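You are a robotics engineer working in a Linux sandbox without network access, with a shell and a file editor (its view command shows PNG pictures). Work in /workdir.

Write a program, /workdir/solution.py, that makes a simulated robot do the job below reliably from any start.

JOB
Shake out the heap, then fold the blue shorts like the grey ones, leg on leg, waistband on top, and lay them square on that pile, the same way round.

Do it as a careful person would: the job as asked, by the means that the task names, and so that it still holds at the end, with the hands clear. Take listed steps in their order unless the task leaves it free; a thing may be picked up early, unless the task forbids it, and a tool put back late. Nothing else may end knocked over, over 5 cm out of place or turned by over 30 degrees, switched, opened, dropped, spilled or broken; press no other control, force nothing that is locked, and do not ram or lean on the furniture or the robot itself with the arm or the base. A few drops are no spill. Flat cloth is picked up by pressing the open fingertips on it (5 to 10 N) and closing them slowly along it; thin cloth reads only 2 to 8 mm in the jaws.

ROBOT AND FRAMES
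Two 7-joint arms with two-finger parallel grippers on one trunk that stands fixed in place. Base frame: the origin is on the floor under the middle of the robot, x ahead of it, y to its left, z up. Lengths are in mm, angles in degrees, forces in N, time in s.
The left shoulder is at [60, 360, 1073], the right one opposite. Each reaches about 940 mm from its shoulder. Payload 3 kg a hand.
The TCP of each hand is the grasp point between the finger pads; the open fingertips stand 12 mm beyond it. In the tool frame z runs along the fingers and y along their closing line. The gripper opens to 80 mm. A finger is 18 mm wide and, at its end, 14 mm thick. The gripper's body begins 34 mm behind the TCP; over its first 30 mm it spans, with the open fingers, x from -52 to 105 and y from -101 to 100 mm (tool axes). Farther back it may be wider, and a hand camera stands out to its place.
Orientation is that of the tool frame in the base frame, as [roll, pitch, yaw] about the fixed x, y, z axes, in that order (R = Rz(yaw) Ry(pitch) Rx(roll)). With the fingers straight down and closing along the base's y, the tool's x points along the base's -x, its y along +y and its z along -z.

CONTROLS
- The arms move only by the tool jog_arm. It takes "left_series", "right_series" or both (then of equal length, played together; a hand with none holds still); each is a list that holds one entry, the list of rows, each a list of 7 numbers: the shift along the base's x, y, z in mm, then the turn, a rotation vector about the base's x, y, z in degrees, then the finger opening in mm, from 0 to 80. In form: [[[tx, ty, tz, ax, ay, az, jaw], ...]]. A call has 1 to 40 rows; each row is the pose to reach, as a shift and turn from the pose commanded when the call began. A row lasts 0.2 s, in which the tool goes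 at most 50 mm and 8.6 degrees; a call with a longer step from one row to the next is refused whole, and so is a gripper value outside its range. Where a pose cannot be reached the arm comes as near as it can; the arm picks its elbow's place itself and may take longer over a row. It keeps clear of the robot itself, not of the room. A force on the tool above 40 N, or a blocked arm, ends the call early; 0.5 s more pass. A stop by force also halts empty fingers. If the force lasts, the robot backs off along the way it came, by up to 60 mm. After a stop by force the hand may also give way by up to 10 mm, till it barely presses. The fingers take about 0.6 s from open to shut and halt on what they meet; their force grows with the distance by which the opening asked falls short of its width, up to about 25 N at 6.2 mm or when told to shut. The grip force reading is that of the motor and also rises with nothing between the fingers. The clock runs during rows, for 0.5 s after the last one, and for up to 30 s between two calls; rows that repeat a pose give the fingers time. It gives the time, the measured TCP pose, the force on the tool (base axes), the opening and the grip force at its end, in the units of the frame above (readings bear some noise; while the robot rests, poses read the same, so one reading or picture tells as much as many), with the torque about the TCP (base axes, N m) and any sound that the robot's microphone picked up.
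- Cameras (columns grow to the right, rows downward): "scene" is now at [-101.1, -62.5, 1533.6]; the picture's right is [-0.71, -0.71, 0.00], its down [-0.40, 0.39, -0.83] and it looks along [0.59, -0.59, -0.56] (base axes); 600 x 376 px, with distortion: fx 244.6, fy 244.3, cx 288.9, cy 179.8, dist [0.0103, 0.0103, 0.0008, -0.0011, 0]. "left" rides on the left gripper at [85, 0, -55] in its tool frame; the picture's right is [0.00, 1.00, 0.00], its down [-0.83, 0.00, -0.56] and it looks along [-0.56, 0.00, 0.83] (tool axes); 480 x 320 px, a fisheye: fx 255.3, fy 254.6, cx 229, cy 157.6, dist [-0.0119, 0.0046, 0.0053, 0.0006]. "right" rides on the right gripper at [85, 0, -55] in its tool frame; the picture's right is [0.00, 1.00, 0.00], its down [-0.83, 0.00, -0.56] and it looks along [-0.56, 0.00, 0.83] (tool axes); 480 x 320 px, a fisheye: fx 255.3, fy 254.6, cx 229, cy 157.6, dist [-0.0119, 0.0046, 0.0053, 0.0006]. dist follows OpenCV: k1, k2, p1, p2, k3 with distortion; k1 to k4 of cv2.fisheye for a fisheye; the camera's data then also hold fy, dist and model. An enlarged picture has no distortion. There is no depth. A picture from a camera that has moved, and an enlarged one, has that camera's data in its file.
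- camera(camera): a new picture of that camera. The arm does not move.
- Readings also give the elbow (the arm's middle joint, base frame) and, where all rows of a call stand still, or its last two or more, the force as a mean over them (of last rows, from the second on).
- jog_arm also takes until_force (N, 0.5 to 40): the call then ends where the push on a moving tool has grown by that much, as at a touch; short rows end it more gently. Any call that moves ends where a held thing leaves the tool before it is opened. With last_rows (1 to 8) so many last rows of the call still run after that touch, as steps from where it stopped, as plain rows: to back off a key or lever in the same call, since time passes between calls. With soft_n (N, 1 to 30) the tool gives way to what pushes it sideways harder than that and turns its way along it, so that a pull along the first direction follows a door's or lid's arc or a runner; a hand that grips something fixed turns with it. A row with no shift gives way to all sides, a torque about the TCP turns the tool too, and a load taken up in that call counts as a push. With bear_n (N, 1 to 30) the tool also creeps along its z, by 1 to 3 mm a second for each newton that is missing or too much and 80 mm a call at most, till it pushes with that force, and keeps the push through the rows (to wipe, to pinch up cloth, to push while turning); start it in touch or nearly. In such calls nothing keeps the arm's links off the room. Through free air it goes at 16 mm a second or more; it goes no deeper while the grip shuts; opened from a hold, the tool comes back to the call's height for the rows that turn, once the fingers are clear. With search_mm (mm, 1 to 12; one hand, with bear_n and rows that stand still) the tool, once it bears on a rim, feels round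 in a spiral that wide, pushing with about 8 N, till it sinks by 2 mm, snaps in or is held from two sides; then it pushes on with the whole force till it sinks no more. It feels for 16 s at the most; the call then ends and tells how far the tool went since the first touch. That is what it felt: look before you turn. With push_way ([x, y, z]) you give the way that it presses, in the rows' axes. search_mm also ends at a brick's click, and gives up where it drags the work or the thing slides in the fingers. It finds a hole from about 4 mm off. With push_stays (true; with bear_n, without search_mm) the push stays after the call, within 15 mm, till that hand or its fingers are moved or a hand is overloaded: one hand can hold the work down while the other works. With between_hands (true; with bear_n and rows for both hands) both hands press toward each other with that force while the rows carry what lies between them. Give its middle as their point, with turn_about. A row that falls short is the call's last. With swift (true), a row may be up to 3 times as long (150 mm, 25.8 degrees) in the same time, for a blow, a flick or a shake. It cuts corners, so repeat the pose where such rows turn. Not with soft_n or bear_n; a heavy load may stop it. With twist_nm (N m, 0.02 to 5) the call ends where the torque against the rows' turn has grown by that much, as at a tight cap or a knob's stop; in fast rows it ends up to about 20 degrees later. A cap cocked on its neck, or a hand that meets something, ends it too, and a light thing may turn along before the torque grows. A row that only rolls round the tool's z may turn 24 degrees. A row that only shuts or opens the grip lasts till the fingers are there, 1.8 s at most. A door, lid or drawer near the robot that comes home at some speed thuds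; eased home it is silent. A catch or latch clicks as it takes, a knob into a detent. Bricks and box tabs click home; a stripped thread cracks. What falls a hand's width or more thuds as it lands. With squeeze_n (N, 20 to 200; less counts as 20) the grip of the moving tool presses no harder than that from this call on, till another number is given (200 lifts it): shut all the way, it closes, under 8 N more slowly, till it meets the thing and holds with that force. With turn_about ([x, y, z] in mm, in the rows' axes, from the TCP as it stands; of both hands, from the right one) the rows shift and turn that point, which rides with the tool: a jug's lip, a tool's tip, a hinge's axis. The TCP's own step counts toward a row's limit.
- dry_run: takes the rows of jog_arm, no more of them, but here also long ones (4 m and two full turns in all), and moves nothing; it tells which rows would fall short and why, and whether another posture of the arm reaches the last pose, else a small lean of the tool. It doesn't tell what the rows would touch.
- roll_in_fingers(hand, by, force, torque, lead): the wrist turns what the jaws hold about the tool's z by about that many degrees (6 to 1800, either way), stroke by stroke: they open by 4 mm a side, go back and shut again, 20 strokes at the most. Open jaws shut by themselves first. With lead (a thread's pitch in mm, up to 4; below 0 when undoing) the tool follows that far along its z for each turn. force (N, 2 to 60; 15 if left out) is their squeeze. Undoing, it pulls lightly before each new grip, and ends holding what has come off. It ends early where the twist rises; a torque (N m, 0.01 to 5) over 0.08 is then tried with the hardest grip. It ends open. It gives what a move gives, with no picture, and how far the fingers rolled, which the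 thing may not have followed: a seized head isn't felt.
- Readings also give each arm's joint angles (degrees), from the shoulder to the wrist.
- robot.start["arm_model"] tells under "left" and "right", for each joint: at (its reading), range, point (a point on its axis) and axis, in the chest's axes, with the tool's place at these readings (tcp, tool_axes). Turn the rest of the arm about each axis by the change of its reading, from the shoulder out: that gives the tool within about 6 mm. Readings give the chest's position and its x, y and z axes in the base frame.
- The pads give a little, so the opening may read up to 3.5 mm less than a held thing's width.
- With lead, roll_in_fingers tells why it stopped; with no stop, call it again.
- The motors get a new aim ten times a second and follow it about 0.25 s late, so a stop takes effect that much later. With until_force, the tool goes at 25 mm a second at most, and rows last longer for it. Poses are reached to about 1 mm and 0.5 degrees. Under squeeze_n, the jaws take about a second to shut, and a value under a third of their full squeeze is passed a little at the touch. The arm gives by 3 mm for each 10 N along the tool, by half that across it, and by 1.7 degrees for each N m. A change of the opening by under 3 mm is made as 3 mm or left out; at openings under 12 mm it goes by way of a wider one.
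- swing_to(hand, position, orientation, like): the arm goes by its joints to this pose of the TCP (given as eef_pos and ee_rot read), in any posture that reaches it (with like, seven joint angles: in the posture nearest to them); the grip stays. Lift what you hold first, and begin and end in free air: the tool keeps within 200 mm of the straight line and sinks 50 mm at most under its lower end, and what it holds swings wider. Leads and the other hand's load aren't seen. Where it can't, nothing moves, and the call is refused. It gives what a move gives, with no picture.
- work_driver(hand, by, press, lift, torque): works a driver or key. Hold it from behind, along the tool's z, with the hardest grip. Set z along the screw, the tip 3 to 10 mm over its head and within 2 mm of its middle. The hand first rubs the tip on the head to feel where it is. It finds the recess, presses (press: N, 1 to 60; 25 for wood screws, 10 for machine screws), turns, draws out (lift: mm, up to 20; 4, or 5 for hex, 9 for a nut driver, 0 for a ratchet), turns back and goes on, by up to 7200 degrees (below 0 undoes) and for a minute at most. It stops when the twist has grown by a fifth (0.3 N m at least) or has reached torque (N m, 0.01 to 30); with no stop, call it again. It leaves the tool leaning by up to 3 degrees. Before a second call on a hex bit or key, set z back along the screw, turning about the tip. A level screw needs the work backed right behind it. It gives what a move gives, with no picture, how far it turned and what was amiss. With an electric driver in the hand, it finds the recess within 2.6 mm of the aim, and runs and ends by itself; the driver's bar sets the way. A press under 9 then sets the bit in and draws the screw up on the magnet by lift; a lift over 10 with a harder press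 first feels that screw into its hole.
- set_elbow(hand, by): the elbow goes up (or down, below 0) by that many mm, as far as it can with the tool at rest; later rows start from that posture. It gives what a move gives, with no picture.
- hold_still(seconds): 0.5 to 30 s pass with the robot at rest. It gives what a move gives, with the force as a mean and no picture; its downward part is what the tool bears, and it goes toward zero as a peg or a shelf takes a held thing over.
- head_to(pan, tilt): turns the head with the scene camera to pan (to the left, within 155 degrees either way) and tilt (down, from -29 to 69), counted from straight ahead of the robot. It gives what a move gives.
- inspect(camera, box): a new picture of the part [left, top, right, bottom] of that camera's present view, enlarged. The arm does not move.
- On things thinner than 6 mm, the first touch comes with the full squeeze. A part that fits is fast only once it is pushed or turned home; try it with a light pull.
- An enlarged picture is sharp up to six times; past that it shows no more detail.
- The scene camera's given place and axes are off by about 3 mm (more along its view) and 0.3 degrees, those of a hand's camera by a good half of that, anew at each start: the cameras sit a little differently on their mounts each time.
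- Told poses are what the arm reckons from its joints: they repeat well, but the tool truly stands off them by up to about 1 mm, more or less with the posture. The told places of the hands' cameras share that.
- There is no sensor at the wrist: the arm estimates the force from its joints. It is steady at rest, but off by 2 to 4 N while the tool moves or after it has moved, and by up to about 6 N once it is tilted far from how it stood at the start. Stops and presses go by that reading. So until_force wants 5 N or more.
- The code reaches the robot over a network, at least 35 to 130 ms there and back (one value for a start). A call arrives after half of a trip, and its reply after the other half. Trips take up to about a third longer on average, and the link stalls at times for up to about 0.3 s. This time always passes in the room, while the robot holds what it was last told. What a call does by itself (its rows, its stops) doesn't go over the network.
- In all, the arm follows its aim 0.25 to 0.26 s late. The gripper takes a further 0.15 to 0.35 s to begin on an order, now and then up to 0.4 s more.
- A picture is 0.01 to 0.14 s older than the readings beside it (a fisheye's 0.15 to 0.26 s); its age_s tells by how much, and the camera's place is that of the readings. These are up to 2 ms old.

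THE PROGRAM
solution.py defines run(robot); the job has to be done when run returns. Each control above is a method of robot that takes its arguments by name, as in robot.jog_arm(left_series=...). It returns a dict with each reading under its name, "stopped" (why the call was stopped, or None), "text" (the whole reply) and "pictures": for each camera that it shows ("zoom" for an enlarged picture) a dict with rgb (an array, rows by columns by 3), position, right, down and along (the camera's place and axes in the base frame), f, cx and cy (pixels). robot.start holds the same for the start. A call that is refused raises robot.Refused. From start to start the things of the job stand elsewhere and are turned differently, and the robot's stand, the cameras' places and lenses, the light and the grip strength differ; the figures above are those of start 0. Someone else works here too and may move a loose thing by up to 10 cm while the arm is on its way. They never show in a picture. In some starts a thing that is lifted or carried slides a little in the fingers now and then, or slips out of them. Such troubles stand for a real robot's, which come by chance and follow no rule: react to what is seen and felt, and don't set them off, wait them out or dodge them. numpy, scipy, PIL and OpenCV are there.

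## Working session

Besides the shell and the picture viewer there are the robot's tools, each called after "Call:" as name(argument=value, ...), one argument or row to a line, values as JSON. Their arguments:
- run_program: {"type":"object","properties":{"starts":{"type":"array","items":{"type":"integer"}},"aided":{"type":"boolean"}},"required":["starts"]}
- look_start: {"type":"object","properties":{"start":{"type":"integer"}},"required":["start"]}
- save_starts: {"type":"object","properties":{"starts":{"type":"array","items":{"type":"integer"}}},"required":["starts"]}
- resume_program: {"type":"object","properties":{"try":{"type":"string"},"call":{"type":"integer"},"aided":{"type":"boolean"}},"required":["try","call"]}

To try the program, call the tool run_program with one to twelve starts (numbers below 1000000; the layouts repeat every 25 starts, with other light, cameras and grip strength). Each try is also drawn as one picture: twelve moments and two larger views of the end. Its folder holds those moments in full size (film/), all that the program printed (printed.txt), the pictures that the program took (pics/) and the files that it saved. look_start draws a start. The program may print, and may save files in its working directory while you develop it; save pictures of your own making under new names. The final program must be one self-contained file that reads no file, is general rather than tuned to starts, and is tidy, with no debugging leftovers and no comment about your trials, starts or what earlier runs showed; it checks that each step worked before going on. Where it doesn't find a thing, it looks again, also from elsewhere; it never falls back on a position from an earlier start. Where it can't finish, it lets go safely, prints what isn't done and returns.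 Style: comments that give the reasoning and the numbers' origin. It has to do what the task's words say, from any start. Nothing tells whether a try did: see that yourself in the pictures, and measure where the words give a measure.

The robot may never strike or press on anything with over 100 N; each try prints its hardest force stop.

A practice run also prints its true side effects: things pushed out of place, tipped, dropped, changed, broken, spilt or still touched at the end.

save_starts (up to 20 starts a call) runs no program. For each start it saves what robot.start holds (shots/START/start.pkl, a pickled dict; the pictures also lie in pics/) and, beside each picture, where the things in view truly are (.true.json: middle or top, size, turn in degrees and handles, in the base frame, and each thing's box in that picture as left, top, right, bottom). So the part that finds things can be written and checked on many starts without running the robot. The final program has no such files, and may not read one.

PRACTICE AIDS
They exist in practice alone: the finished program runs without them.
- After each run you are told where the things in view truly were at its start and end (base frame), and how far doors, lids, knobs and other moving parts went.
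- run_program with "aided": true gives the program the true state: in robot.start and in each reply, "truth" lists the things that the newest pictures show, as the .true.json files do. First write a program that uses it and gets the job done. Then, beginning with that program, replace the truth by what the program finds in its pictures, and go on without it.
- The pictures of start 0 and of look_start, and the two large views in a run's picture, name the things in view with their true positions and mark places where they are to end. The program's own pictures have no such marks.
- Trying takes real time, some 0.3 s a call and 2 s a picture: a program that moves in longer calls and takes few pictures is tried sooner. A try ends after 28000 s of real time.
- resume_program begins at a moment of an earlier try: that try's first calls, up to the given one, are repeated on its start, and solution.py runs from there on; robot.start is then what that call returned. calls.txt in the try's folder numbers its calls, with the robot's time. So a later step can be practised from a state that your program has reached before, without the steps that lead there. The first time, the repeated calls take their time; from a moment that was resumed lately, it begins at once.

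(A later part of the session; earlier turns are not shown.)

```bash
cd /workdir; ls; ls dev runs | head -120; cat dev/lib.py
```

```text
dev
m_right.png
m_scene.png
pics
runs
shots
solution.py
start0
v1.png
v2.png
v3.png
dev:
base.py
e1.py
e2.py
e3.py
e4.py
e5.py
e6.py
e7.py
e8.py
kin.py
lib.py
lib1.py
m.py
mock.py
viz.py

runs:
002_start1
004_start0
005_start0
006_start0
006_start1
006_start2
006_start3
007_start0
007_start1
007_start10
007_start11
007_start2
007_start3
007_start4
007_start5
007_start6
007_start7
007_start8
007_start9
008_start0
008_start1
008_start10
008_start11
008_start2
008_start3
008_start4
008_start5
008_start6
008_start7
008_start8
008_start9
009_start0
009_start1
009_start10
009_start11
009_start2
009_start3
009_start4
009_start5
009_start6
009_start7
009_start8
009_start9
010_start10
011_start5
012_start0
012_start1
012_start10
012_start11
012_start2
012_start3
012_start4
012_start5
012_start6
012_start7
012_start8
012_start9
import numpy as np, cv2, pickle, time
from scipy.spatial.transform import Rotation as Rot
from scipy import ndimage as ndi
T0=time.time()
say=print
def print(*a):
    with open('log.txt','a') as f: say(*a,file=f)
L,R=HANDS=('left','right')
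SH={L:np.array([60,360,1073.]),R:np.array([60,-360,1073.])}
TZ=745.
def unit(v): v=np.asarray(v,float); return v/np.linalg.norm(v)
def az(v): return float(np.degrees(np.arctan2(v[1],v[0])))
def dirv(a): return np.array([np.cos(np.radians(a)),np.sin(np.radians(a))])
def wrap(a,p=360.): return (a+p/2)%p-p/2
def frame(angles):
    """yaw, tip (wrist toward yaw+90), side (wrist toward yaw+180)"""
    a=np.atleast_2d(angles).astype(float)
    return Rot.from_euler('z',a[:,:1],degrees=True)*Rot.from_euler('y',180,degrees=True)*Rot.from_euler('XY',a[:,1:]*[1,-1],degrees=True)
def wrist_dist(h,p,z):
    c=p-207*z-SH[h]; a=(c*z).sum(-1)
    return np.hypot(a,np.linalg.norm(c-a[...,None]*z,axis=-1)-88)
NEAR,FAR=262,694
def orient(h,Q,at=None):
    """orientations for rows of (x,y,z,yaw,tip,side), leaned as far as reach needs"""
    Q=np.atleast_2d(Q); r=frame(Q[:,3:]); p=Q[:,:3] if at is None else np.tile(at,(len(Q),1)); z=r.apply([0,0,1])
    out=(p-SH[h])*[1,1,0]; ax=np.cross(out/np.linalg.norm(out,axis=1)[:,None],[0,0,1])
    d0=wrist_dist(h,p,z); t=np.radians(np.arange(0,70,.25))[None,:,None]*np.where(d0<NEAR,-1,1)[:,None,None]
    zz=z[:,None]*np.cos(t)+np.cross(ax,z)[:,None]*np.sin(t)+(ax*(ax*z).sum(1)[:,None])[:,None]*(1-np.cos(t))
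    d=wrist_dist(h,p[:,None],zz); bad=np.maximum(d-FAR,NEAR-d).clip(0)+np.abs(t[...,0])*25*(d>FAR)
    return Rot.from_rotvec(ax*t[np.arange(len(Q)),np.argmin(bad,1)])*r
def level_side(h,p,yaw,tip=0):
    """least lean about the closing line that brings p in reach"""
    s=np.arange(0,41.); s=s*np.sign(dirv(yaw)@(np.array(p)-SH[h])[:2])
    d=wrist_dist(h,np.array(p,float),frame(np.c_[s*0+yaw,s*0+tip,s]).apply([0,0,1]))
    return s[np.argmin(np.maximum(d,FAR-2))]
def project(p,P):
    P=np.asarray(P,float); sh=P.shape[:-1]; d=P.reshape(-1,3)-np.array(p['position'])
    x,y,z=d@np.array(p['right']),d@np.array(p['down']),d@np.array(p['along'])
    k=p.get('dist'); fy=p.get('fy',p['f'])
    if p.get('model')=='fisheye':
        r=np.hypot(x,y)+1e-9; t=np.arctan2(r,z); td=t*(1+k[0]*t**2+k[1]*t**4+k[2]*t**6+k[3]*t**8); u,v=x/r*td,y/r*td
    else:
        z=np.maximum(z,1e-3);u,v=x/z,y/z
        if k is not None and len(k)==5:
            r2=u*u+v*v; g=1+k[0]*r2+k[1]*r2**2+k[4]*r2**3
            u,v=u*g+2*k[2]*u*v+k[3]*(r2+2*u*u), v*g+k[2]*(r2+2*v*v)+2*k[3]*u*v
    return np.stack([p['f']*u+p['cx'],fy*v+p['cy']],-1).reshape(*sh,2)
def sample(p,P):
    uv=np.clip(project(p,P),-1e4,1e4).astype(np.float32)
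    return cv2.remap(p['rgb'],uv[...,0],uv[...,1],cv2.INTER_LINEAR)
GX,GY=np.meshgrid(np.arange(1180,300,-2.),np.arange(200,-1080,-2.),indexing='ij')
def top(p,z=TZ+3): return sample(p,np.stack([GX,GY,np.full_like(GX,z)],-1))
def blue(im,k=1.25):
    im=cv2.GaussianBlur(im,(0,0),1).astype(float)
    return (im[...,2]>k*im[...,0]+4)
def biggest(m):
    m=ndi.binary_opening(m,iterations=1); l,n=ndi.label(m)
    return ndi.binary_fill_holes(l==1+np.argmax(np.bincount(l.ravel())[1:])) if n else m

class Bot:
    def __init__(s,robot):
        s.r=robot; s.last=robot.start; s.n=0; s.pile=None; s.tr=None
        s.jaw={h:(0. if robot.start[h+'_width']<15 else min(80.,round(robot.start[h+'_width']))) for h in HANDS}
        s.ang={h:np.array([az(-s.rot(h).apply([1,0,0])),0,0.]) for h in HANDS}
    def pos(s,h): return np.array(s.last[h+'_eef_pos'],float)
    def rot(s,h): return Rot.from_euler('xyz',s.last[h+'_ee_rot'],degrees=True)
    def width(s,h): return s.last[h+'_width']
    def force(s,h): return np.array(s.last[h+'_contact_force'],float)
    def play(s,t,dry=False,**kw):
        """t[h]: positions, rotations, jaws"""
        n=len(next(iter(t.values()))[0])
        for i in range(0,n,40):
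            a=dict(kw)
            for h,(P,Q,J) in t.items():
                a[h+'_series']=[np.c_[P[i:i+40]-s.pos(h),(Q[i:i+40]*s.rot(h).inv()).as_rotvec(degrees=True),J[i:i+40]].tolist()]
                s.jaw[h]=J[i:i+40][-1]
            s.last=s.r.jog_arm(**a)
            if s.last['stopped']:
                if 'until_force' not in kw: print('  !! stopped',s.last['stopped'][:110])
                return s.last
        for h,(P,Q,J) in t.items():
            e=np.linalg.norm(P[-1]-s.pos(h)); ea=np.degrees((Q[-1]*s.rot(h).inv()).magnitude())
            if (e>6 or ea>4) and 'bear_n' not in kw: print('  !! short',h,P[-1].round(),s.pos(h),round(ea),s.last[h+'_joint angles'],s.last['text'][:200].replace('\n',' '))
        return s.last
    def go(s,speed=45.,jaw=None,like=None,**t):
        """t[h]: waypoints (x,y,z[,yaw[,tip,side]]); missing angles stay"""
        kw={k:t.pop(k) for k in list(t) if k not in HANDS}; dense={}
        for h,W in t.items():
            if np.isscalar(W[0]): W=[W]
            w=[np.r_[s.pos(h),s.ang[h]]]
            for q in W: w.append(np.r_[q,w[-1][len(q):]])
            w=np.array(w,float); u=np.linspace(0,len(W),20*len(W)+1); s.ang[h]=w[-1,3:]
            Q=np.stack([np.interp(u,np.arange(len(w)),c) for c in w.T],1); r=orient(h,Q,like and like[h])
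            off=(s.rot(h)*r[0].inv()).as_rotvec()
            dense[h]=(Q[:,:3],Rot.from_rotvec(np.outer((1-u).clip(0),off))*r)
        cost=np.max([np.maximum(np.linalg.norm(np.diff(P,axis=0),axis=1)/speed,np.degrees((r[1:]*r[:-1].inv()).magnitude())/8.2) for P,r in dense.values()],0)+1e-6
        c=np.r_[0,np.cumsum(cost)]; n=max(1,int(np.ceil(c[-1])))
        steps=np.r_[.35,.7,np.ones(n-2),.7,.35] if n>2 else np.ones(n)
        u=np.minimum(np.cumsum(steps)/steps.sum()*c[-1],c[-1]); out={}
        from scipy.spatial.transform import Slerp
        for h,(P,r) in dense.items():
            j=s.jaw[h] if jaw is None else jaw[h] if isinstance(jaw,dict) else jaw
            out[h]=(np.stack([np.interp(u,c,k) for k in P.T],1),Slerp(c,r)(u),np.full(len(u),float(j)))
        return s.play(out,**kw)
    def shift(s,offs,jaws=None,**kw):
        return s.play({h:(s.pos(h)+np.array(o,float),Rot.concatenate([s.rot(h)]*len(o)),np.full(len(o),s.jaw[h]) if jaws is None else np.array(jaws,float)) for h,o in offs.items()},**kw)
    def st(s,tag=''):
        r=s.last
        print(tag,'t',r['t'],*[f"{h[0]}:{np.round(s.pos(h)).astype(int).tolist()} F{r[h+'_contact_force']} w{r[h+'_width']} g{r[h+'_gripper_force']}" for h in HANDS], (r['stopped'] or '')[:70])
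    def pic(s,cam,box=None,name=None):
        r=s.r.camera(camera=cam) if box is None else s.r.inspect(camera=cam,box=[int(v) for v in box])
        p=r['pictures'][cam if box is None else 'zoom']
        s.n+=1
        if cam=='scene' and box is None: s.scene=p
        for t in r.get('truth') or []:
            if t['name']=='folded grey shorts' and t['centre'][2]>762: s.pile=t
            if t['name']=='blue shorts': s.tr=t; print('  T',name,np.array(t['own_corners']).astype(int).tolist(),'neck',t['neck'],'open',t['lies_open'],'top',t['top_z'])
        pickle.dump((p,r.get('truth'),{k:v for k,v in s.last.items() if k not in('pictures','text')}),open(f'p_{s.n:02d}_{name}.pkl','wb'))
        return p
    def head(s,pan=-15,tilt=42):
        s.last=s.r.head_to(pan=pan,tilt=tilt); s.pic('scene',name='head')
    def zoom(s,P,name):
        uv=project(s.scene,np.array(P,float)); H,W=s.scene['rgb'].shape[:2]
        lo=np.maximum(uv.min(0),0); hi=np.minimum(uv.max(0),[W,H])
        return s.pic('scene',[*lo,*hi],name)
    def box(s,x0,x1,y0,y1,name,z=(TZ,)): return s.zoom([[x,y,k] for x in(x0,x1) for y in(y0,y1) for k in z],name)
    def table_view(s,name): return s.box(350,1050,160,-650,name)
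    def cloth(s,p,z=TZ+3,x0=407,y0=-560,y1=98):
        m=biggest(blue(top(p,z))&(GX>x0)&(GY<y1)&(GY>y0)); return np.c_[GX[m],GY[m]]
    def pinch(s,z=TZ,press=6,via=90,**t):
        """t[h]=(x,y,yaw,opening[,tip])"""
        W={}
        for h,q in t.items():
            tip=q[4] if len(q)>4 else 0; a=[q[2],tip,level_side(h,[q[0],q[1],TZ+12],q[2],tip)]
            W[h]=[[q[0],q[1],z+12+via,*a],[q[0],q[1],z+12+20,*a]]
        s.go(jaw={h:q[3] for h,q in t.items()},**W)
        for h in t: s.close(h,press)
    def close(s,h,press=6):
        w=s.jaw[h]
        for again in range(3):
            s.shift({h:[[0,0,-4*(i+1)] for i in range(11)]},until_force=5); z=s.pos(h)[2]; t0=s.last['t']
            s.shift({h:[[0,0,0]]*4},jaws=[w,0,0,0],bear_n=press,squeeze_n=30,push_way=[0,0,-1])
            print(f" PINCH {h} z{z:.1f}>{s.pos(h)[2]:.1f} {s.last['t']-t0:.1f}s F{s.force(h)[2]} w{s.width(h)} g{s.last[h+'_gripper_force']}",(s.last['stopped'] or '')[:60])
            if s.width(h)<25: break
            s.shift({h:[[0,0,max(2,z+10-s.pos(h)[2])]]},jaws=[w])
    def release(s,hs,w=80,up=100):
        s.shift({h:[[0,0,0]] for h in hs},jaws=[w])
        s.go(**{h:s.pos(h)+(up if np.ndim(up) else [0,0,up]) for h in hs})
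def tip_of(pts,d,inset=25):
    a=pts@d; near=pts[a>a.max()-6]; t=near.mean(0)
    c=pts[np.linalg.norm(pts-t,axis=1)<60].mean(0); inw=unit(c-t)
    return t+inw*inset,-inw
def start_index(robot,table):
    p=np.array(robot.start['left_eef_pos']); return int(np.argmin([np.linalg.norm(p-q) for q in table]))
STARTS=[[406.2, -61.5, 1049.9], [408.1, -45.8, 1061.4], [476.6, -90.1, 1088.6], [562.7, -110.7, 1084.5], [483.6, -37.3, 1034.5], [483.5, -41.5, 1038.7], [475.7, -94.2, 1099.5], [479.3, -76.1, 1055.6], [404.7, -69.0, 1103.1], [611.4, -23.6, 1104.3], [408.8, -42.5, 1080.4], [575.0, -26.4, 1088.9], [409.0, -35.7, 1072.2], [544.6, -108.3, 1058.4], [408.5, -35.0, 1077.1], [482.6, -53.7, 1022.6], [485.3, -21.9, 1040.3], [405.0, -66.5, 1072.8], [484.5, -17.2, 1054.9], [481.8, -59.6, 1045.1], [637.4, -12.4, 1057.3], [481.2, -61.3, 1031.3], [405.5, -64.6, 1095.6], [407.2, -52.3, 1054.6], [582.8, -116.1, 1016.2]]
def hang_length(b,h,name):
    g=b.pos(h); p=b.zoom([[g[0],g[1]+dy,z] for dy in(-250,250) for z in(TZ-30,g[2]+30)],name)
    out=unit((g-p['position'])*[1,1,0]); side=np.array([-out[1],out[0],0])
    Z,S=np.meshgrid(np.arange(g[2],TZ-60,-3.),np.arange(200,-200,-3.),indexing='ij')
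    P=g*[1,1,0]+S[...,None]*side+Z[...,None]*[0,0,1]
    m=biggest(blue(sample(p,P)))
    return g[2]-Z[m].min() if m.any() else 450
def hang2(b,name):
    l,r=b.pos(L),b.pos(R); x=(l[0]+r[0])/2
    p=b.zoom([[x,y,z] for y in(l[1]+120,r[1]-120) for z in(TZ-30,l[2]+40)],name)
    Z,Y=np.meshgrid(np.arange(l[2],TZ-60,-3.),np.arange(l[1]+120,r[1]-120,-3.),indexing='ij')
    m=biggest(blue(sample(p,np.stack([Z*0+x,Y,Z],-1))))
    return l[2]-Z[m].min() if m.any() else 450
def shake(b,hs,amp=60,n=3,ax=(0,0,1)):
    o=[np.array(ax)*a for a in [amp,amp]+[-amp,-amp,amp,amp]*(n-1)+[0,0]]
    b.shift({h:o for h in hs},swift=True)
def stretch(b,start,z,x,mid,most=240,force=6,ease=5,side=0):
    d=b.pos(L)-b.pos(R); turn=wrap(90-az(d))
    d0=min(start,np.linalg.norm(d)-10)
    up={h:[*(b.pos(h)[:2]+(s*d[:2]*0.03)),max(b.pos(h)[2],TZ+130)] for h,s in((L,-1),(R,1))}
    b.go(**{h:[up[h],[x,mid+s*d0/2,z,b.ang[h][0]+turn,0,side]] for h,s in((L,1),(R,-1))}); b.st('lifted')
    if not most: return
    n=int(most/10)
    b.shift({L:[[0,5*(i+1),0] for i in range(n)],R:[[0,-5*(i+1),0] for i in range(n)]},until_force=force); b.st('taut')
    print('  span',d0,b.pos(L)[1]-b.pos(R)[1])
    b.shift({L:[[0,-ease,0]],R:[[0,ease,0]]})
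def both(b,pts,dy=0,**kw):
    """pts: (x,z[,pitch])"""
    return b.go(**kw,**{h:[[q[0],b.pos(h)[1]+dy,q[1]]+([b.ang[h][0],q[2]*np.sign(b.ang[h][0]),b.ang[h][2]] if len(q)>2 else []) for q in pts] for h in HANDS})
```

```bash
cd /workdir; cat dev/e7.py; echo ------------; cat dev/e8.py; echo -----------; cat dev/m.py; echo ----; cat dev/mock.py
```

```text
R='right';L='left'
EDGE=[(330,1260),(335,1150),(370,1000),(378,TZ+45)]
def unfold(b,k):
    b.go(left=[480,260,1000,-90],right=[630,-350,900,0]); b.head()
    b.go(right=[630,-350,810,0],speed=25); b.shift({R:[[0,0,0]]},jaws=[0],squeeze_n=30); b.st('heap')
    for it in range(2):
        z=[1280,1450][it]; y=[-20,50][it]
        p=b.pos(R)
        b.go(right=[[p[0],p[1],p[2]+150,b.yaw[R]],[570,y,z,90]]); b.st('up')
        shake(b,[R],amp=40,n=2)
        Lh=hang_length(b,R,f'hang{it}'); print('  hang',Lh)
        zt=TZ+Lh
        if it==0:
            b.go(speed=35,right=[[570,y,zt-30,90],[570,-430,TZ+70,90]])
            b.release([R],up=120)
            pts=b.cloth(b.table_view('tip0')); t,d=tip_of(pts,np.array([0,1.])); print('  tip',t,d)
            b.pinch(right=(*t,az(d),70),via=120)
        else:
            b.go(speed=35,right=[[570,y,zt-50,90],[570,-530,TZ+240,90]])
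            pts=b.cloth(b.table_view('tip1')); t,d=tip_of(pts,np.array([0,1.])); print('  tip',t,d)
            b.pinch(left=(*t,wrap(az(d)-90)-90,70))
    stretch(b,470,1220,480,-210)
    shake(b,HANDS,amp=40,n=2,ax=(.5,0,.85)); b.st('shaken')
    D=hang2(b,'diag'); print('  depth',D)
    both(b,[(410,TZ+D+10),(440,TZ+D-40),(820,TZ+55)],dy=80-b.pos(L)[1],speed=35); b.st('laid')
    pts=b.cloth(b.table_view('tip2')); t,d=tip_of(pts,np.array([-1,0.])); print('  tip',t,d)
    h=min(HANDS,key=lambda h:abs(b.pos(h)[1]-t[1]))
    b.release([h],up=100)
    b.pinch(**{h:(*t,wrap(az(d),180),70)},via=110)
    stretch(b,470,1250,520,-200,ease=[45,5][k%2])
    shake(b,HANDS,amp=40,n=2,ax=(.5,0,.85)); b.st('shaken')
    hang2(b,'hem'); D=[460,370][k%2]
    both(b,[(800,TZ+D+20),(770,TZ+D-70),(600,TZ+D-150),(450,TZ+120),(450,TZ+60)],dy=80-b.pos(L)[1],speed=35); b.st('laid')
    b.release(HANDS,up=100)
    b.go(left=[480,220,1000,-90],right=[480,-600,1000,90])
    b.table_view('waist')
def on_pile(b,u,v):
    a=b.pile['yaw']+90; return np.array(b.pile['centre'][:2])+u*dirv(a)+v*dirv(a+90)
def pile_view(b,name):
    c=on_pile(b,0,0); b.last=b.r.head_to(pan=-45,tilt=42); b.pic('scene',name='head2')
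    return b.zoom([[c[0]+i,c[1]+j,TZ+30] for i in(-230,230) for j in(-230,230)],name)
def finish(b):
    b.release([R],w=55,up=110); c=on_pile(b,0,0); a=b.pile['yaw']+90
    q=on_pile(b,-130,0); b.go(right=[*q,1060,a],jaw=80); b.pic(R,name='finalR')
    b.go(left=[480,260,1000,-90],right=[560,-280,1000,0]); pile_view(b,'final')
def run(robot):
    b=Bot(robot); k=start_index(robot,STARTS); print('variant',k); v=(k//2)%3
    unfold(b,k)
    if b.tr is None: return
    W=sorted(np.array(b.tr['own_corners'])[2:,:2],key=lambda p:-p[1]); e=unit(W[0]-W[1]); a=np.array([e[1],-e[0]])
    if np.linalg.norm(W[0]-W[1])<220: return
    b.pinch(**{h:(*(w-14*a+18*s*e),az(s*e),50) for h,w,s in((L,W[0],-1),(R,W[1],1))})
    stretch(b,290,1270,480,-190,most=90,ease=3)
    shake(b,HANDS,amp=40,n=2,ax=(.5,0,.85)); b.st('shaken')
    hang2(b,'wh')
    both(b,EDGE); b.zoom([[x,y,z] for x in(330,600) for y in(150,-550) for z in(300,800)],'edge')
    if v==0:
        both(b,[(450,TZ+35),(760,TZ+35),(845,TZ+55)],speed=25); b.table_view('flat')
        both(b,[(600,1050),(400,1000),(378,TZ+45)])
    both(b,[(450,TZ+35),(690,TZ+35),(725,TZ+22)],speed=25,dy=5-b.pos(L)[1]); b.st('dragged')
    c,d=b.pos(L),b.pos(R); m=(c+d)/2; r=(c[1]-d[1])/2
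    b.release([L],w=50,up=80); b.go(left=[560,260,1000,-90]); b.table_view('part')
    y0=b.yaw[R]
    b.go(speed=30,right=[[m[0]-25*np.sin(t),m[1]-r*np.cos(t),TZ+26+.75*r*np.sin(t),y0-min(np.degrees(t),y0+72)] for t in np.linspace(0,np.pi,9)[1:]]); b.st('folded')
    b.release([R],w=50,up=80); b.go(right=[620,-400,1000,90])
    p=b.table_view('wfold'); b.zoom([[x,y,TZ] for x in(560,820) for y in(90,-260)],'wfoldz')
    pts=b.cloth(p); far=pts[pts[:,0]>np.percentile(pts[:,0],99.5)-55]
    yl,yr=far[:,1].max(),far[:,1].min(); print('  band',yl,yr)
    def edge(y): return pts[np.abs(pts[:,1]-y)<6,0].max()
    if v==0:
        y=yr+.58*(yl-yr); LEAN[R]=np.array([6,0.]); b.pinch(right=(edge(y)-16,y,90,55)); LEAN[R]=np.zeros(2)
        a=b.pile['yaw']+90; far=on_pile(b,100,45)
        b.go(right=[[620,y,1000,90],[560,-250,1290,0],[560,-300,1290,a-90]]); shake(b,[R],amp=30,n=2); hang_length(b,R,'strip')
        Z=777
        b.go(speed=25,right=[[*on_pile(b,u,45),Z+z,a-90] for u,z in[(130,510),(110,440),(0,350),(-100,265),(-100,245),(0,170),(90,70),(116,38)]]); b.st('laid')
        return finish(b)
    LEAN[L]=np.array([5,12.]); LEAN[R]=np.array([5,-12.])
    b.pinch(left=(edge(yl-20)-16,yl-18,-90,55),right=(edge(yr+20)-16,yr+18,90,55))
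    LEAN[L]=np.array([0,12.]); LEAN[R]=np.array([0,-12.])
    stretch(b,150,1270,480,-130,most=50,ease=2)
    shake(b,HANDS,amp=40,n=2,ax=(.5,0,.85)); b.st('shaken'); hang2(b,'strip')
    both(b,EDGE); b.zoom([[x,y,z] for x in(330,600) for y in(150,-550) for z in(300,800)],'edge2')
    X=835
    both(b,[(450,TZ+35),(750,TZ+35),(X,TZ+55)],speed=25); b.st('dragged'); b.table_view('stripflat')
    both(b,[(X-90,TZ+150),(X-250,TZ+220),(X-400,TZ+140),(X-490,TZ+35)],speed=30); b.st('crossed')
    b.release(HANDS,w=50,up=100); LEAN[L]=np.zeros(2); LEAN[R]=np.zeros(2)
    b.go(left=[480,260,1000,-90],right=[560,-450,1000,90])
    p=b.table_view('pack'); b.zoom([[x,y,TZ] for x in(330,700) for y in(110,-300)],'packz')
    m=biggest(blue(top(p,TZ+12))&(GX>407)&(GY>-560)); pts=np.c_[GX[m],GY[m]]
    a=b.pile['yaw']+90; Z=777
    if v==1:
        far=pts[pts[:,0]>np.percentile(pts[:,0],99.5)-50]; yl,yr=far[:,1].max(),far[:,1].min(); y=yr+128; print('  fold',yl,yr)
        LEAN[R]=np.array([8,0.]); b.pinch(right=(pts[np.abs(pts[:,1]-y)<6,0].max()-20,y,90,70),z=TZ+15); LEAN[R]=np.zeros(2)
        g=b.pos(R); b.go(speed=30,right=[[g[0]-60,y,TZ+180,90],[g[0]-100,y,1100,90],[560,-300,1110,a-90]]); hang_length(b,R,'packhang')
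        b.go(speed=25,right=[[*on_pile(b,u,22),Z+z,a-90] for u,z in[(170,310),(150,245),(20,150),(-80,65),(-115,35)]]); b.st('laid')
    else:
        t,d=tip_of(pts,unit([1,1]),30); print('  tip',t,d)
        b.pinch(right=(*t,az(d),75),z=TZ+15)
        g=b.pos(R); b.go(speed=30,right=[[g[0]-60,g[1]-60,TZ+200,45],[g[0]-80,g[1]-120,1190,45],[560,-300,1200,-100]]); hang_length(b,R,'packhang')
        b.go(speed=25,right=[[*on_pile(b,u,u+22),Z+z,a-135] for u,z in[(150,420),(140,345),(20,200),(-80,80),(-116,35)]]); b.st('laid')
    finish(b)
------------
def J(b,tag): print(tag,*[f"{h[0]} {b.pos(h).round()} q{np.round(b.last[h+'_joint angles']).astype(int).tolist()} e{np.round(b.last[h+'_elbow']).astype(int).tolist()}" for h in HANDS],b.last['t'])
def run(robot):
    b=Bot(robot); k=start_index(robot,STARTS); pitch=[45,60,75][k%3]; side=[10,25][k//3%2]; y=[-190,-30][k//6]
    print('variant',pitch,side,y)
    b.go(left=[480,y+60,1000,-90],right=[480,y-210,1000,90]); b.head()
    W=lambda x,z,p:{h:[x,y-145*(h==R),z,90*s,p*s,side] for h,s in((L,-1),(R,1))}
    b.go(**W(400,900,20)); J(b,'a')
    b.go(**W(345,780,pitch)); J(b,'b')
    b.go(**W(380,750,pitch),speed=15); J(b,'c'); b.pic('scene',name='full'); b.pic(L,name='L')
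    b.go(**W(300,950,30)); J(b,'d')
    b.go(**W(450,1250,0)); J(b,'e')
    if k%2: return
    # leg fold postures, 130 mm above the table
    dz=0 if k%4 else 130
    b.go(left=[385,-20,780,-90,-45,0],right=[680,-150,1000,0,0,0]); b.go(right=[680,50,900]); J(b,'f')
    T=np.linspace(0,np.pi,7)[1:]
    b.go(left=[[385,-185+165*np.cos(t),780+150*np.sin(t),-90-np.degrees(t)*.75,-45*np.cos(t),20*np.sin(t)] for t in T],right=[[680,-185+235*np.cos(t),920+150*np.sin(t)] for t in T]); J(b,'g'); b.pic('scene',name='fold')
-----------
#!/usr/bin/env python3
"""m.py out 'glob of runs' 'name1,name2' cols width [o]"""
import sys,re; sys.path.insert(0,'/workdir/dev')
from viz import *
out,rg,names,cols,w=sys.argv[1:6]; mode=sys.argv[6] if len(sys.argv)>6 else ''
ds=[]
for g in rg.split(','): ds+=sorted(glob.glob('/workdir/runs/'+g),key=lambda d:[int(x) for x in re.findall(r'\d+',d)])
ims=[]
for d in ds:
    for n in names.split(','):
        fs=sorted(glob.glob(f'{d}/p_*_{n}.pkl'))
        if not fs: ims.append(np.zeros((10,int(w),3),np.uint8)); continue
        for f in fs:
            p=load(f); im=p['rgb'].copy()
            if mode.startswith('o'):
                a=[float(x) for x in mode[1:].split(',')] if len(mode)>1 else [747,350,1100,-650,200]
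                im=ortho(p,a[0],a[1:3],a[3:5],(a[4]-a[3])/int(w),grid=True)
            im=cv2.resize(im,(int(w),int(im.shape[0]*int(w)/im.shape[1])),interpolation=cv2.INTER_AREA)
            cv2.putText(im,d.split('/')[-1]+' '+f.split('/')[-1][2:-4],(2,im.shape[0]-6),0,.45,(255,0,255),1,cv2.LINE_AA); ims.append(im)
save(out,mont(ims,int(cols)))
----
"""Offline stand-in: checks row limits and reach, and paints a blue patch where .shape() says."""
import sys, os, pickle, copy, numpy as np, cv2, importlib.util
sys.path.insert(0,'/workdir/dev')
from scipy.spatial.transform import Rotation as Rot
import kin, viz
class Refused(Exception): pass
class Mock:
    Refused=Refused
    def __init__(s,k=0,useik=True):
        s.start=pickle.load(open(f'/workdir/shots/{k}/start.pkl','rb')); s.t=0; s.useik=useik
        s.p={h:np.array(s.start[h+'_eef_pos']) for h in kin.SH}; s.R={h:Rot.from_euler('xyz',s.start[h+'_ee_rot'],degrees=True).as_matrix() for h in kin.SH}
        s.q={h:np.array(s.start[h+'_joint angles']) for h in kin.SH}; s.w={h:80. for h in kin.SH}; s.pan,s.tilt=s.start['head pan, tilt']; s.n=0
    def reply(s,stopped=None,pics=None):
        r={'t':round(s.t,1),'stopped':stopped,'text':'','pictures':pics or {},'truth':[{'name':'blue shorts','own_corners':[[430,70,746],[430,-480,746],[750,-360,746],[750,0,746]],'neck':[450,-210,746],'lies_open':.5,'top_z':760},{'name':'folded grey shorts','centre':[660,-790,769],'yaw':-85}]}; s.n+=1
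        for h in kin.SH:
            r[h+'_eef_pos']=list(s.p[h]); r[h+'_ee_rot']=list(Rot.from_matrix(s.R[h]).as_euler('xyz',degrees=True)); r[h+'_width']=max(s.w[h],4.); r[h+'_contact_force']=[0,0,0]; r[h+'_gripper_force']=0; r[h+'_joint angles']=list(s.q[h]); r[h+'_elbow']=list(kin.fk(h,s.q[h],True)[2][3])
        return r
    def jog_arm(s,left_series=None,right_series=None,until_force=None,swift=False,**kw):
        stopped=None; ser={h:x[0] for h,x in(('left',left_series),('right',right_series)) if x}
        assert len({len(x) for x in ser.values()})==1
        for h,rows in ser.items():
            assert 1<=len(rows)<=40
            pp=np.zeros(3);pr=Rot.identity(); p0,R0=s.p[h].copy(),s.R[h].copy(); bad=0
            for i,r in enumerate(rows):
                k=3 if swift else 1; rr=Rot.from_rotvec(r[3:6],degrees=True)
                assert 0<=r[6]<=80
                if np.linalg.norm(np.array(r[:3])-pp)>50*k or np.degrees((rr*pr.inv()).magnitude())>8.6*k: raise Refused(f'{h} row {i} step {np.linalg.norm(np.array(r[:3])-pp)} {np.degrees((rr*pr.inv()).magnitude())}')
                pp=np.array(r[:3]);pr=rr; s.p[h]=p0+pp; s.R[h]=rr.as_matrix()@R0; s.w[h]=r[6]
                if s.useik and (i%3==2 or i==len(rows)-1):
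                    s.q[h],e=kin.ik(h,s.p[h],s.R[h],s.q[h])
                    if e>3 and not bad: bad=1; print('  MOCK unreachable',h,s.p[h].round(),s.q[h].round(),round(e))
                if until_force and (s.p[h][2]<757 or (len(ser)==2 and i>len(rows)//2)): stopped='force'; break
        s.t+=0.2*len(rows)+0.6
        return s.reply(stopped)
    def hold_still(s,seconds): s.t+=seconds; return s.reply()
    def head_to(s,pan,tilt): s.pan,s.tilt=pan,tilt; s.t+=1; return s.reply()
    def set_elbow(s,hand,by): return s.reply()
    def cam(s,c):
        p=copy.deepcopy(s.start['pictures'][c])
        if c=='scene':
            R=Rot.from_euler('yz',[s.tilt,s.pan],degrees=True).as_matrix(); p.update(position=np.array([-90,-25,1513.]),along=R[:,0],right=-R[:,1],down=-R[:,2])
        else:
            R=s.R[c]; p.update(position=s.p[c]+R@[85,0,-55],right=R@[0,1,0],down=R@[-.8273,0,-.5617],along=R@[-.5617,0,.8273])
        return p
    def polys(s):
        held=[h for h in kin.SH if s.w[h]<10 and s.p[h][2]>1200]
        if held:
            g=s.p[held[0]]; return [np.array([g+[0,-60,0],g+[0,60,0],g+[0,60,-500],g+[0,0,-min(640,g[2]-760)],g+[0,-60,-500]])]
        if s.n>48: return [np.array([[740,20,746],[740,-160,746],[420,-160,746],[420,80,746]])]
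        return [np.array([[580,-20,746],[760,-200,746],[580,-450,746],[480,-200,746]])]
    def paint(s,p):
        p['rgb'][:]=(200,150,100)
        for P in s.polys():
            D=np.vstack([np.linspace(a,b,10) for a,b in zip(P,np.roll(P,-1,0))])
            cv2.fillPoly(p['rgb'],[np.clip(viz.project(p,D),-5000,5000).astype(np.int32)],(90,130,185))
        return p
    def camera(s,camera): return s.reply(pics={camera:s.paint(s.cam(camera))})
    def inspect(s,camera,box):
        p=s.cam(camera); k=min(600/(box[2]-box[0]),480/(box[3]-box[1])); p.pop('dist');p.pop('model');p.pop('fy')
        p.update(f=p['f']*k,cx=(p['cx']-box[0])*k,cy=(p['cy']-box[1])*k,rgb=np.zeros((int((box[3]-box[1])*k),int((box[2]-box[0])*k),3),np.uint8))
        return s.reply(pics={'zoom':s.paint(p)})
def load():
    sp=importlib.util.spec_from_file_location('solution','/workdir/solution.py'); m=importlib.util.module_from_spec(sp); sp.loader.exec_module(m); return m
if __name__=='__main__':
    os.makedirs('/tmp/mock',exist_ok=True); os.chdir('/tmp/mock'); m=load()
    for k in sys.argv[1:]: r=Mock(int(k)); m.run(r); print('total',r.t,r.n)
```

```bash
cd /workdir; ls runs/012_start0 runs/012_start3; python3 dev/m.py v1.png '012_start[0-5]' waist,flat 4 400; cat dev/viz.py; cat dev/kin.py
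```

```text
runs/012_start0:
calls.txt
film
film.png
log.txt
p_01_head.pkl
p_02_hang0.pkl
p_03_tip0.pkl
p_04_hang1.pkl
p_05_tip1.pkl
p_06_diag.pkl
p_07_tip2.pkl
p_08_hem.pkl
p_09_waist.pkl
p_10_wh.pkl
p_11_edge.pkl
p_12_flat.pkl
p_13_part.pkl
p_14_wfold.pkl
p_15_wfoldz.pkl
p_16_strip.pkl
p_17_finalR.pkl
p_18_head2.pkl
p_19_final.pkl
pics
printed.txt
solution.py

runs/012_start3:
calls.txt
film
film.png
log.txt
p_01_head.pkl
p_02_hang0.pkl
p_03_tip0.pkl
p_04_hang1.pkl
p_05_tip1.pkl
p_06_diag.pkl
p_07_tip2.pkl
p_08_hem.pkl
p_09_waist.pkl
p_10_wh.pkl
p_11_edge.pkl
p_12_part.pkl
p_13_wfold.pkl
p_14_wfoldz.pkl
p_15_strip.pkl
p_16_edge2.pkl
p_17_stripflat.pkl
p_18_pack.pkl
p_19_packz.pkl
p_20_packhang.pkl
p_21_finalR.pkl
p_22_head2.pkl
p_23_final.pkl
pics
printed.txt
solution.py
import numpy as np, cv2, json, pickle, sys, glob
def load(path):
    if path.endswith('.pkl'): return pickle.load(open(path,'rb'))[0]
    p=json.load(open(path[:-4]+'.json')); p['rgb']=cv2.imread(path)[:,:,::-1].copy(); return p
def project(p,P):
    P=np.asarray(P,float); sh=P.shape[:-1]; d=P.reshape(-1,3)-np.array(p['position'])
    x,y,z=d@np.array(p['right']),d@np.array(p['down']),d@np.array(p['along'])
    k=p.get('dist'); fy=p.get('fy',p['f'])
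    if p.get('model')=='fisheye':
        r=np.hypot(x,y)+1e-9; t=np.arctan2(r,z); td=t*(1+k[0]*t**2+k[1]*t**4+k[2]*t**6+k[3]*t**8); u,v=x/r*td,y/r*td
    else:
        z=np.maximum(z,1e-3);u,v=x/z,y/z
        if k is not None and len(k)==5:
            r2=u*u+v*v; g=1+k[0]*r2+k[1]*r2**2+k[4]*r2**3
            u,v=u*g+2*k[2]*u*v+k[3]*(r2+2*u*u), v*g+k[2]*(r2+2*v*v)+2*k[3]*u*v
    return np.stack([p['f']*u+p['cx'],fy*v+p['cy']],-1).reshape(*sh,2)
def ortho(p,z=746,xr=(300,1100),yr=(-1100,300),mm=1.5,grid=True):
    xs=np.arange(xr[1],xr[0],-mm); ys=np.arange(yr[1],yr[0],-mm)
    X,Y=np.meshgrid(xs,ys,indexing='ij'); uv=project(p,np.stack([X,Y,np.full_like(X,z)],-1)).astype(np.float32)
    o=cv2.remap(p['rgb'],uv[...,0],uv[...,1],cv2.INTER_CUBIC)
    if grid:
        for x in range(-2000,2000,100):
            if xr[0]<x<xr[1]:
                r=int((xr[1]-x)/mm); cv2.putText(o,str(x),(0,r),0,.4,(255,255,0)); 
                for y in range(-2000,2000,100):
                    c=int((yr[1]-y)/mm); cv2.drawMarker(o,(c,r),(255,255,0),0,5)
            if yr[0]<x<yr[1]:
                c=int((yr[1]-x)/mm); cv2.putText(o,str(x),(c-15,10),0,.4,(255,255,0))
    return o
def mont(ims,n,w=None):
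    if w: ims=[cv2.resize(i,(w,int(i.shape[0]*w/i.shape[1])),interpolation=cv2.INTER_AREA if w<i.shape[1] else cv2.INTER_CUBIC) for i in ims]
    H=max(i.shape[0] for i in ims);W=max(i.shape[1] for i in ims)
    ims=[np.pad(i,((0,H-i.shape[0]),(0,W-i.shape[1]),(0,0))) for i in ims]
    while len(ims)%n: ims.append(np.zeros_like(ims[0]))
    return np.vstack([np.hstack(ims[i:i+n]) for i in range(0,len(ims),n)])
def save(name,im): cv2.imwrite(name,np.ascontiguousarray(im[:,:,::-1]))
import numpy as np, pickle
from scipy.spatial.transform import Rotation as Rot
from scipy.optimize import least_squares
S=pickle.load(open('/workdir/shots/0/start.pkl','rb')); M=S['arm_model']; C=np.array([0,0,1073.])
def fk(h,q,pts=False):
    m=M[h]; R=np.eye(3); t=np.zeros(3); P=[]
    for a,p,d in zip(m['axis'],m['point'],np.array(q)-m['at']):
        a=np.array(a)/np.linalg.norm(a); p=np.array(p)
        P.append(R@p+t+C)
        r=Rot.from_rotvec(a*np.radians(d)).as_matrix()
        t=R@(p-r@p)+t; R=R@r
    out=(R@np.array(m['tcp'])+t+C, R@np.array(m['tool_axes']).T)
    return (*out,P) if pts else out
def ik(h,p,R,q0=None):
    q0=np.array(M[h]['at'] if q0 is None else q0,float); lo,hi=np.array(M[h]['range']).T
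    def f(q):
        a,B=fk(h,q); return np.r_[a-p,Rot.from_matrix(B@R.T).as_rotvec(degrees=True)*5,(q-q0)*0.002,q[2]*0.02]
    r=least_squares(f,np.clip(q0,lo+1,hi-1),bounds=(lo,hi),max_nfev=100)
    return r.x,np.linalg.norm(r.fun[:6])
SH={'left':np.array([60,360,1073.]),'right':np.array([60,-360,1073.])}
def wrist_dist(h,p,z):
    """least distance shoulder-wrist for tool axis z"""
    z=np.array(z,float); c=np.array(p)-207*z-SH[h]; a=c@z; r=np.linalg.norm(c-a*z)
    return np.hypot(a,r-88)
if __name__=='__main__':
    print(fk('right',[-23.5, 57.8, -4.2, 30.4, -11.0, 119.2, -29.8],True))
    for z in (757,790,1000,1250,1450,1550):
        for tilt in (0,15,30,45,60,90):
            t=np.radians(tilt); r=0
            for rr in range(300,1000,2):
                if wrist_dist('right',SH['right']*[1,1,0]+[rr,0,z],[np.sin(t),0,-np.cos(t)])<712: r=rr
            print(f'z{z} tilt{tilt}:{r}',end='  ')
        print()
```

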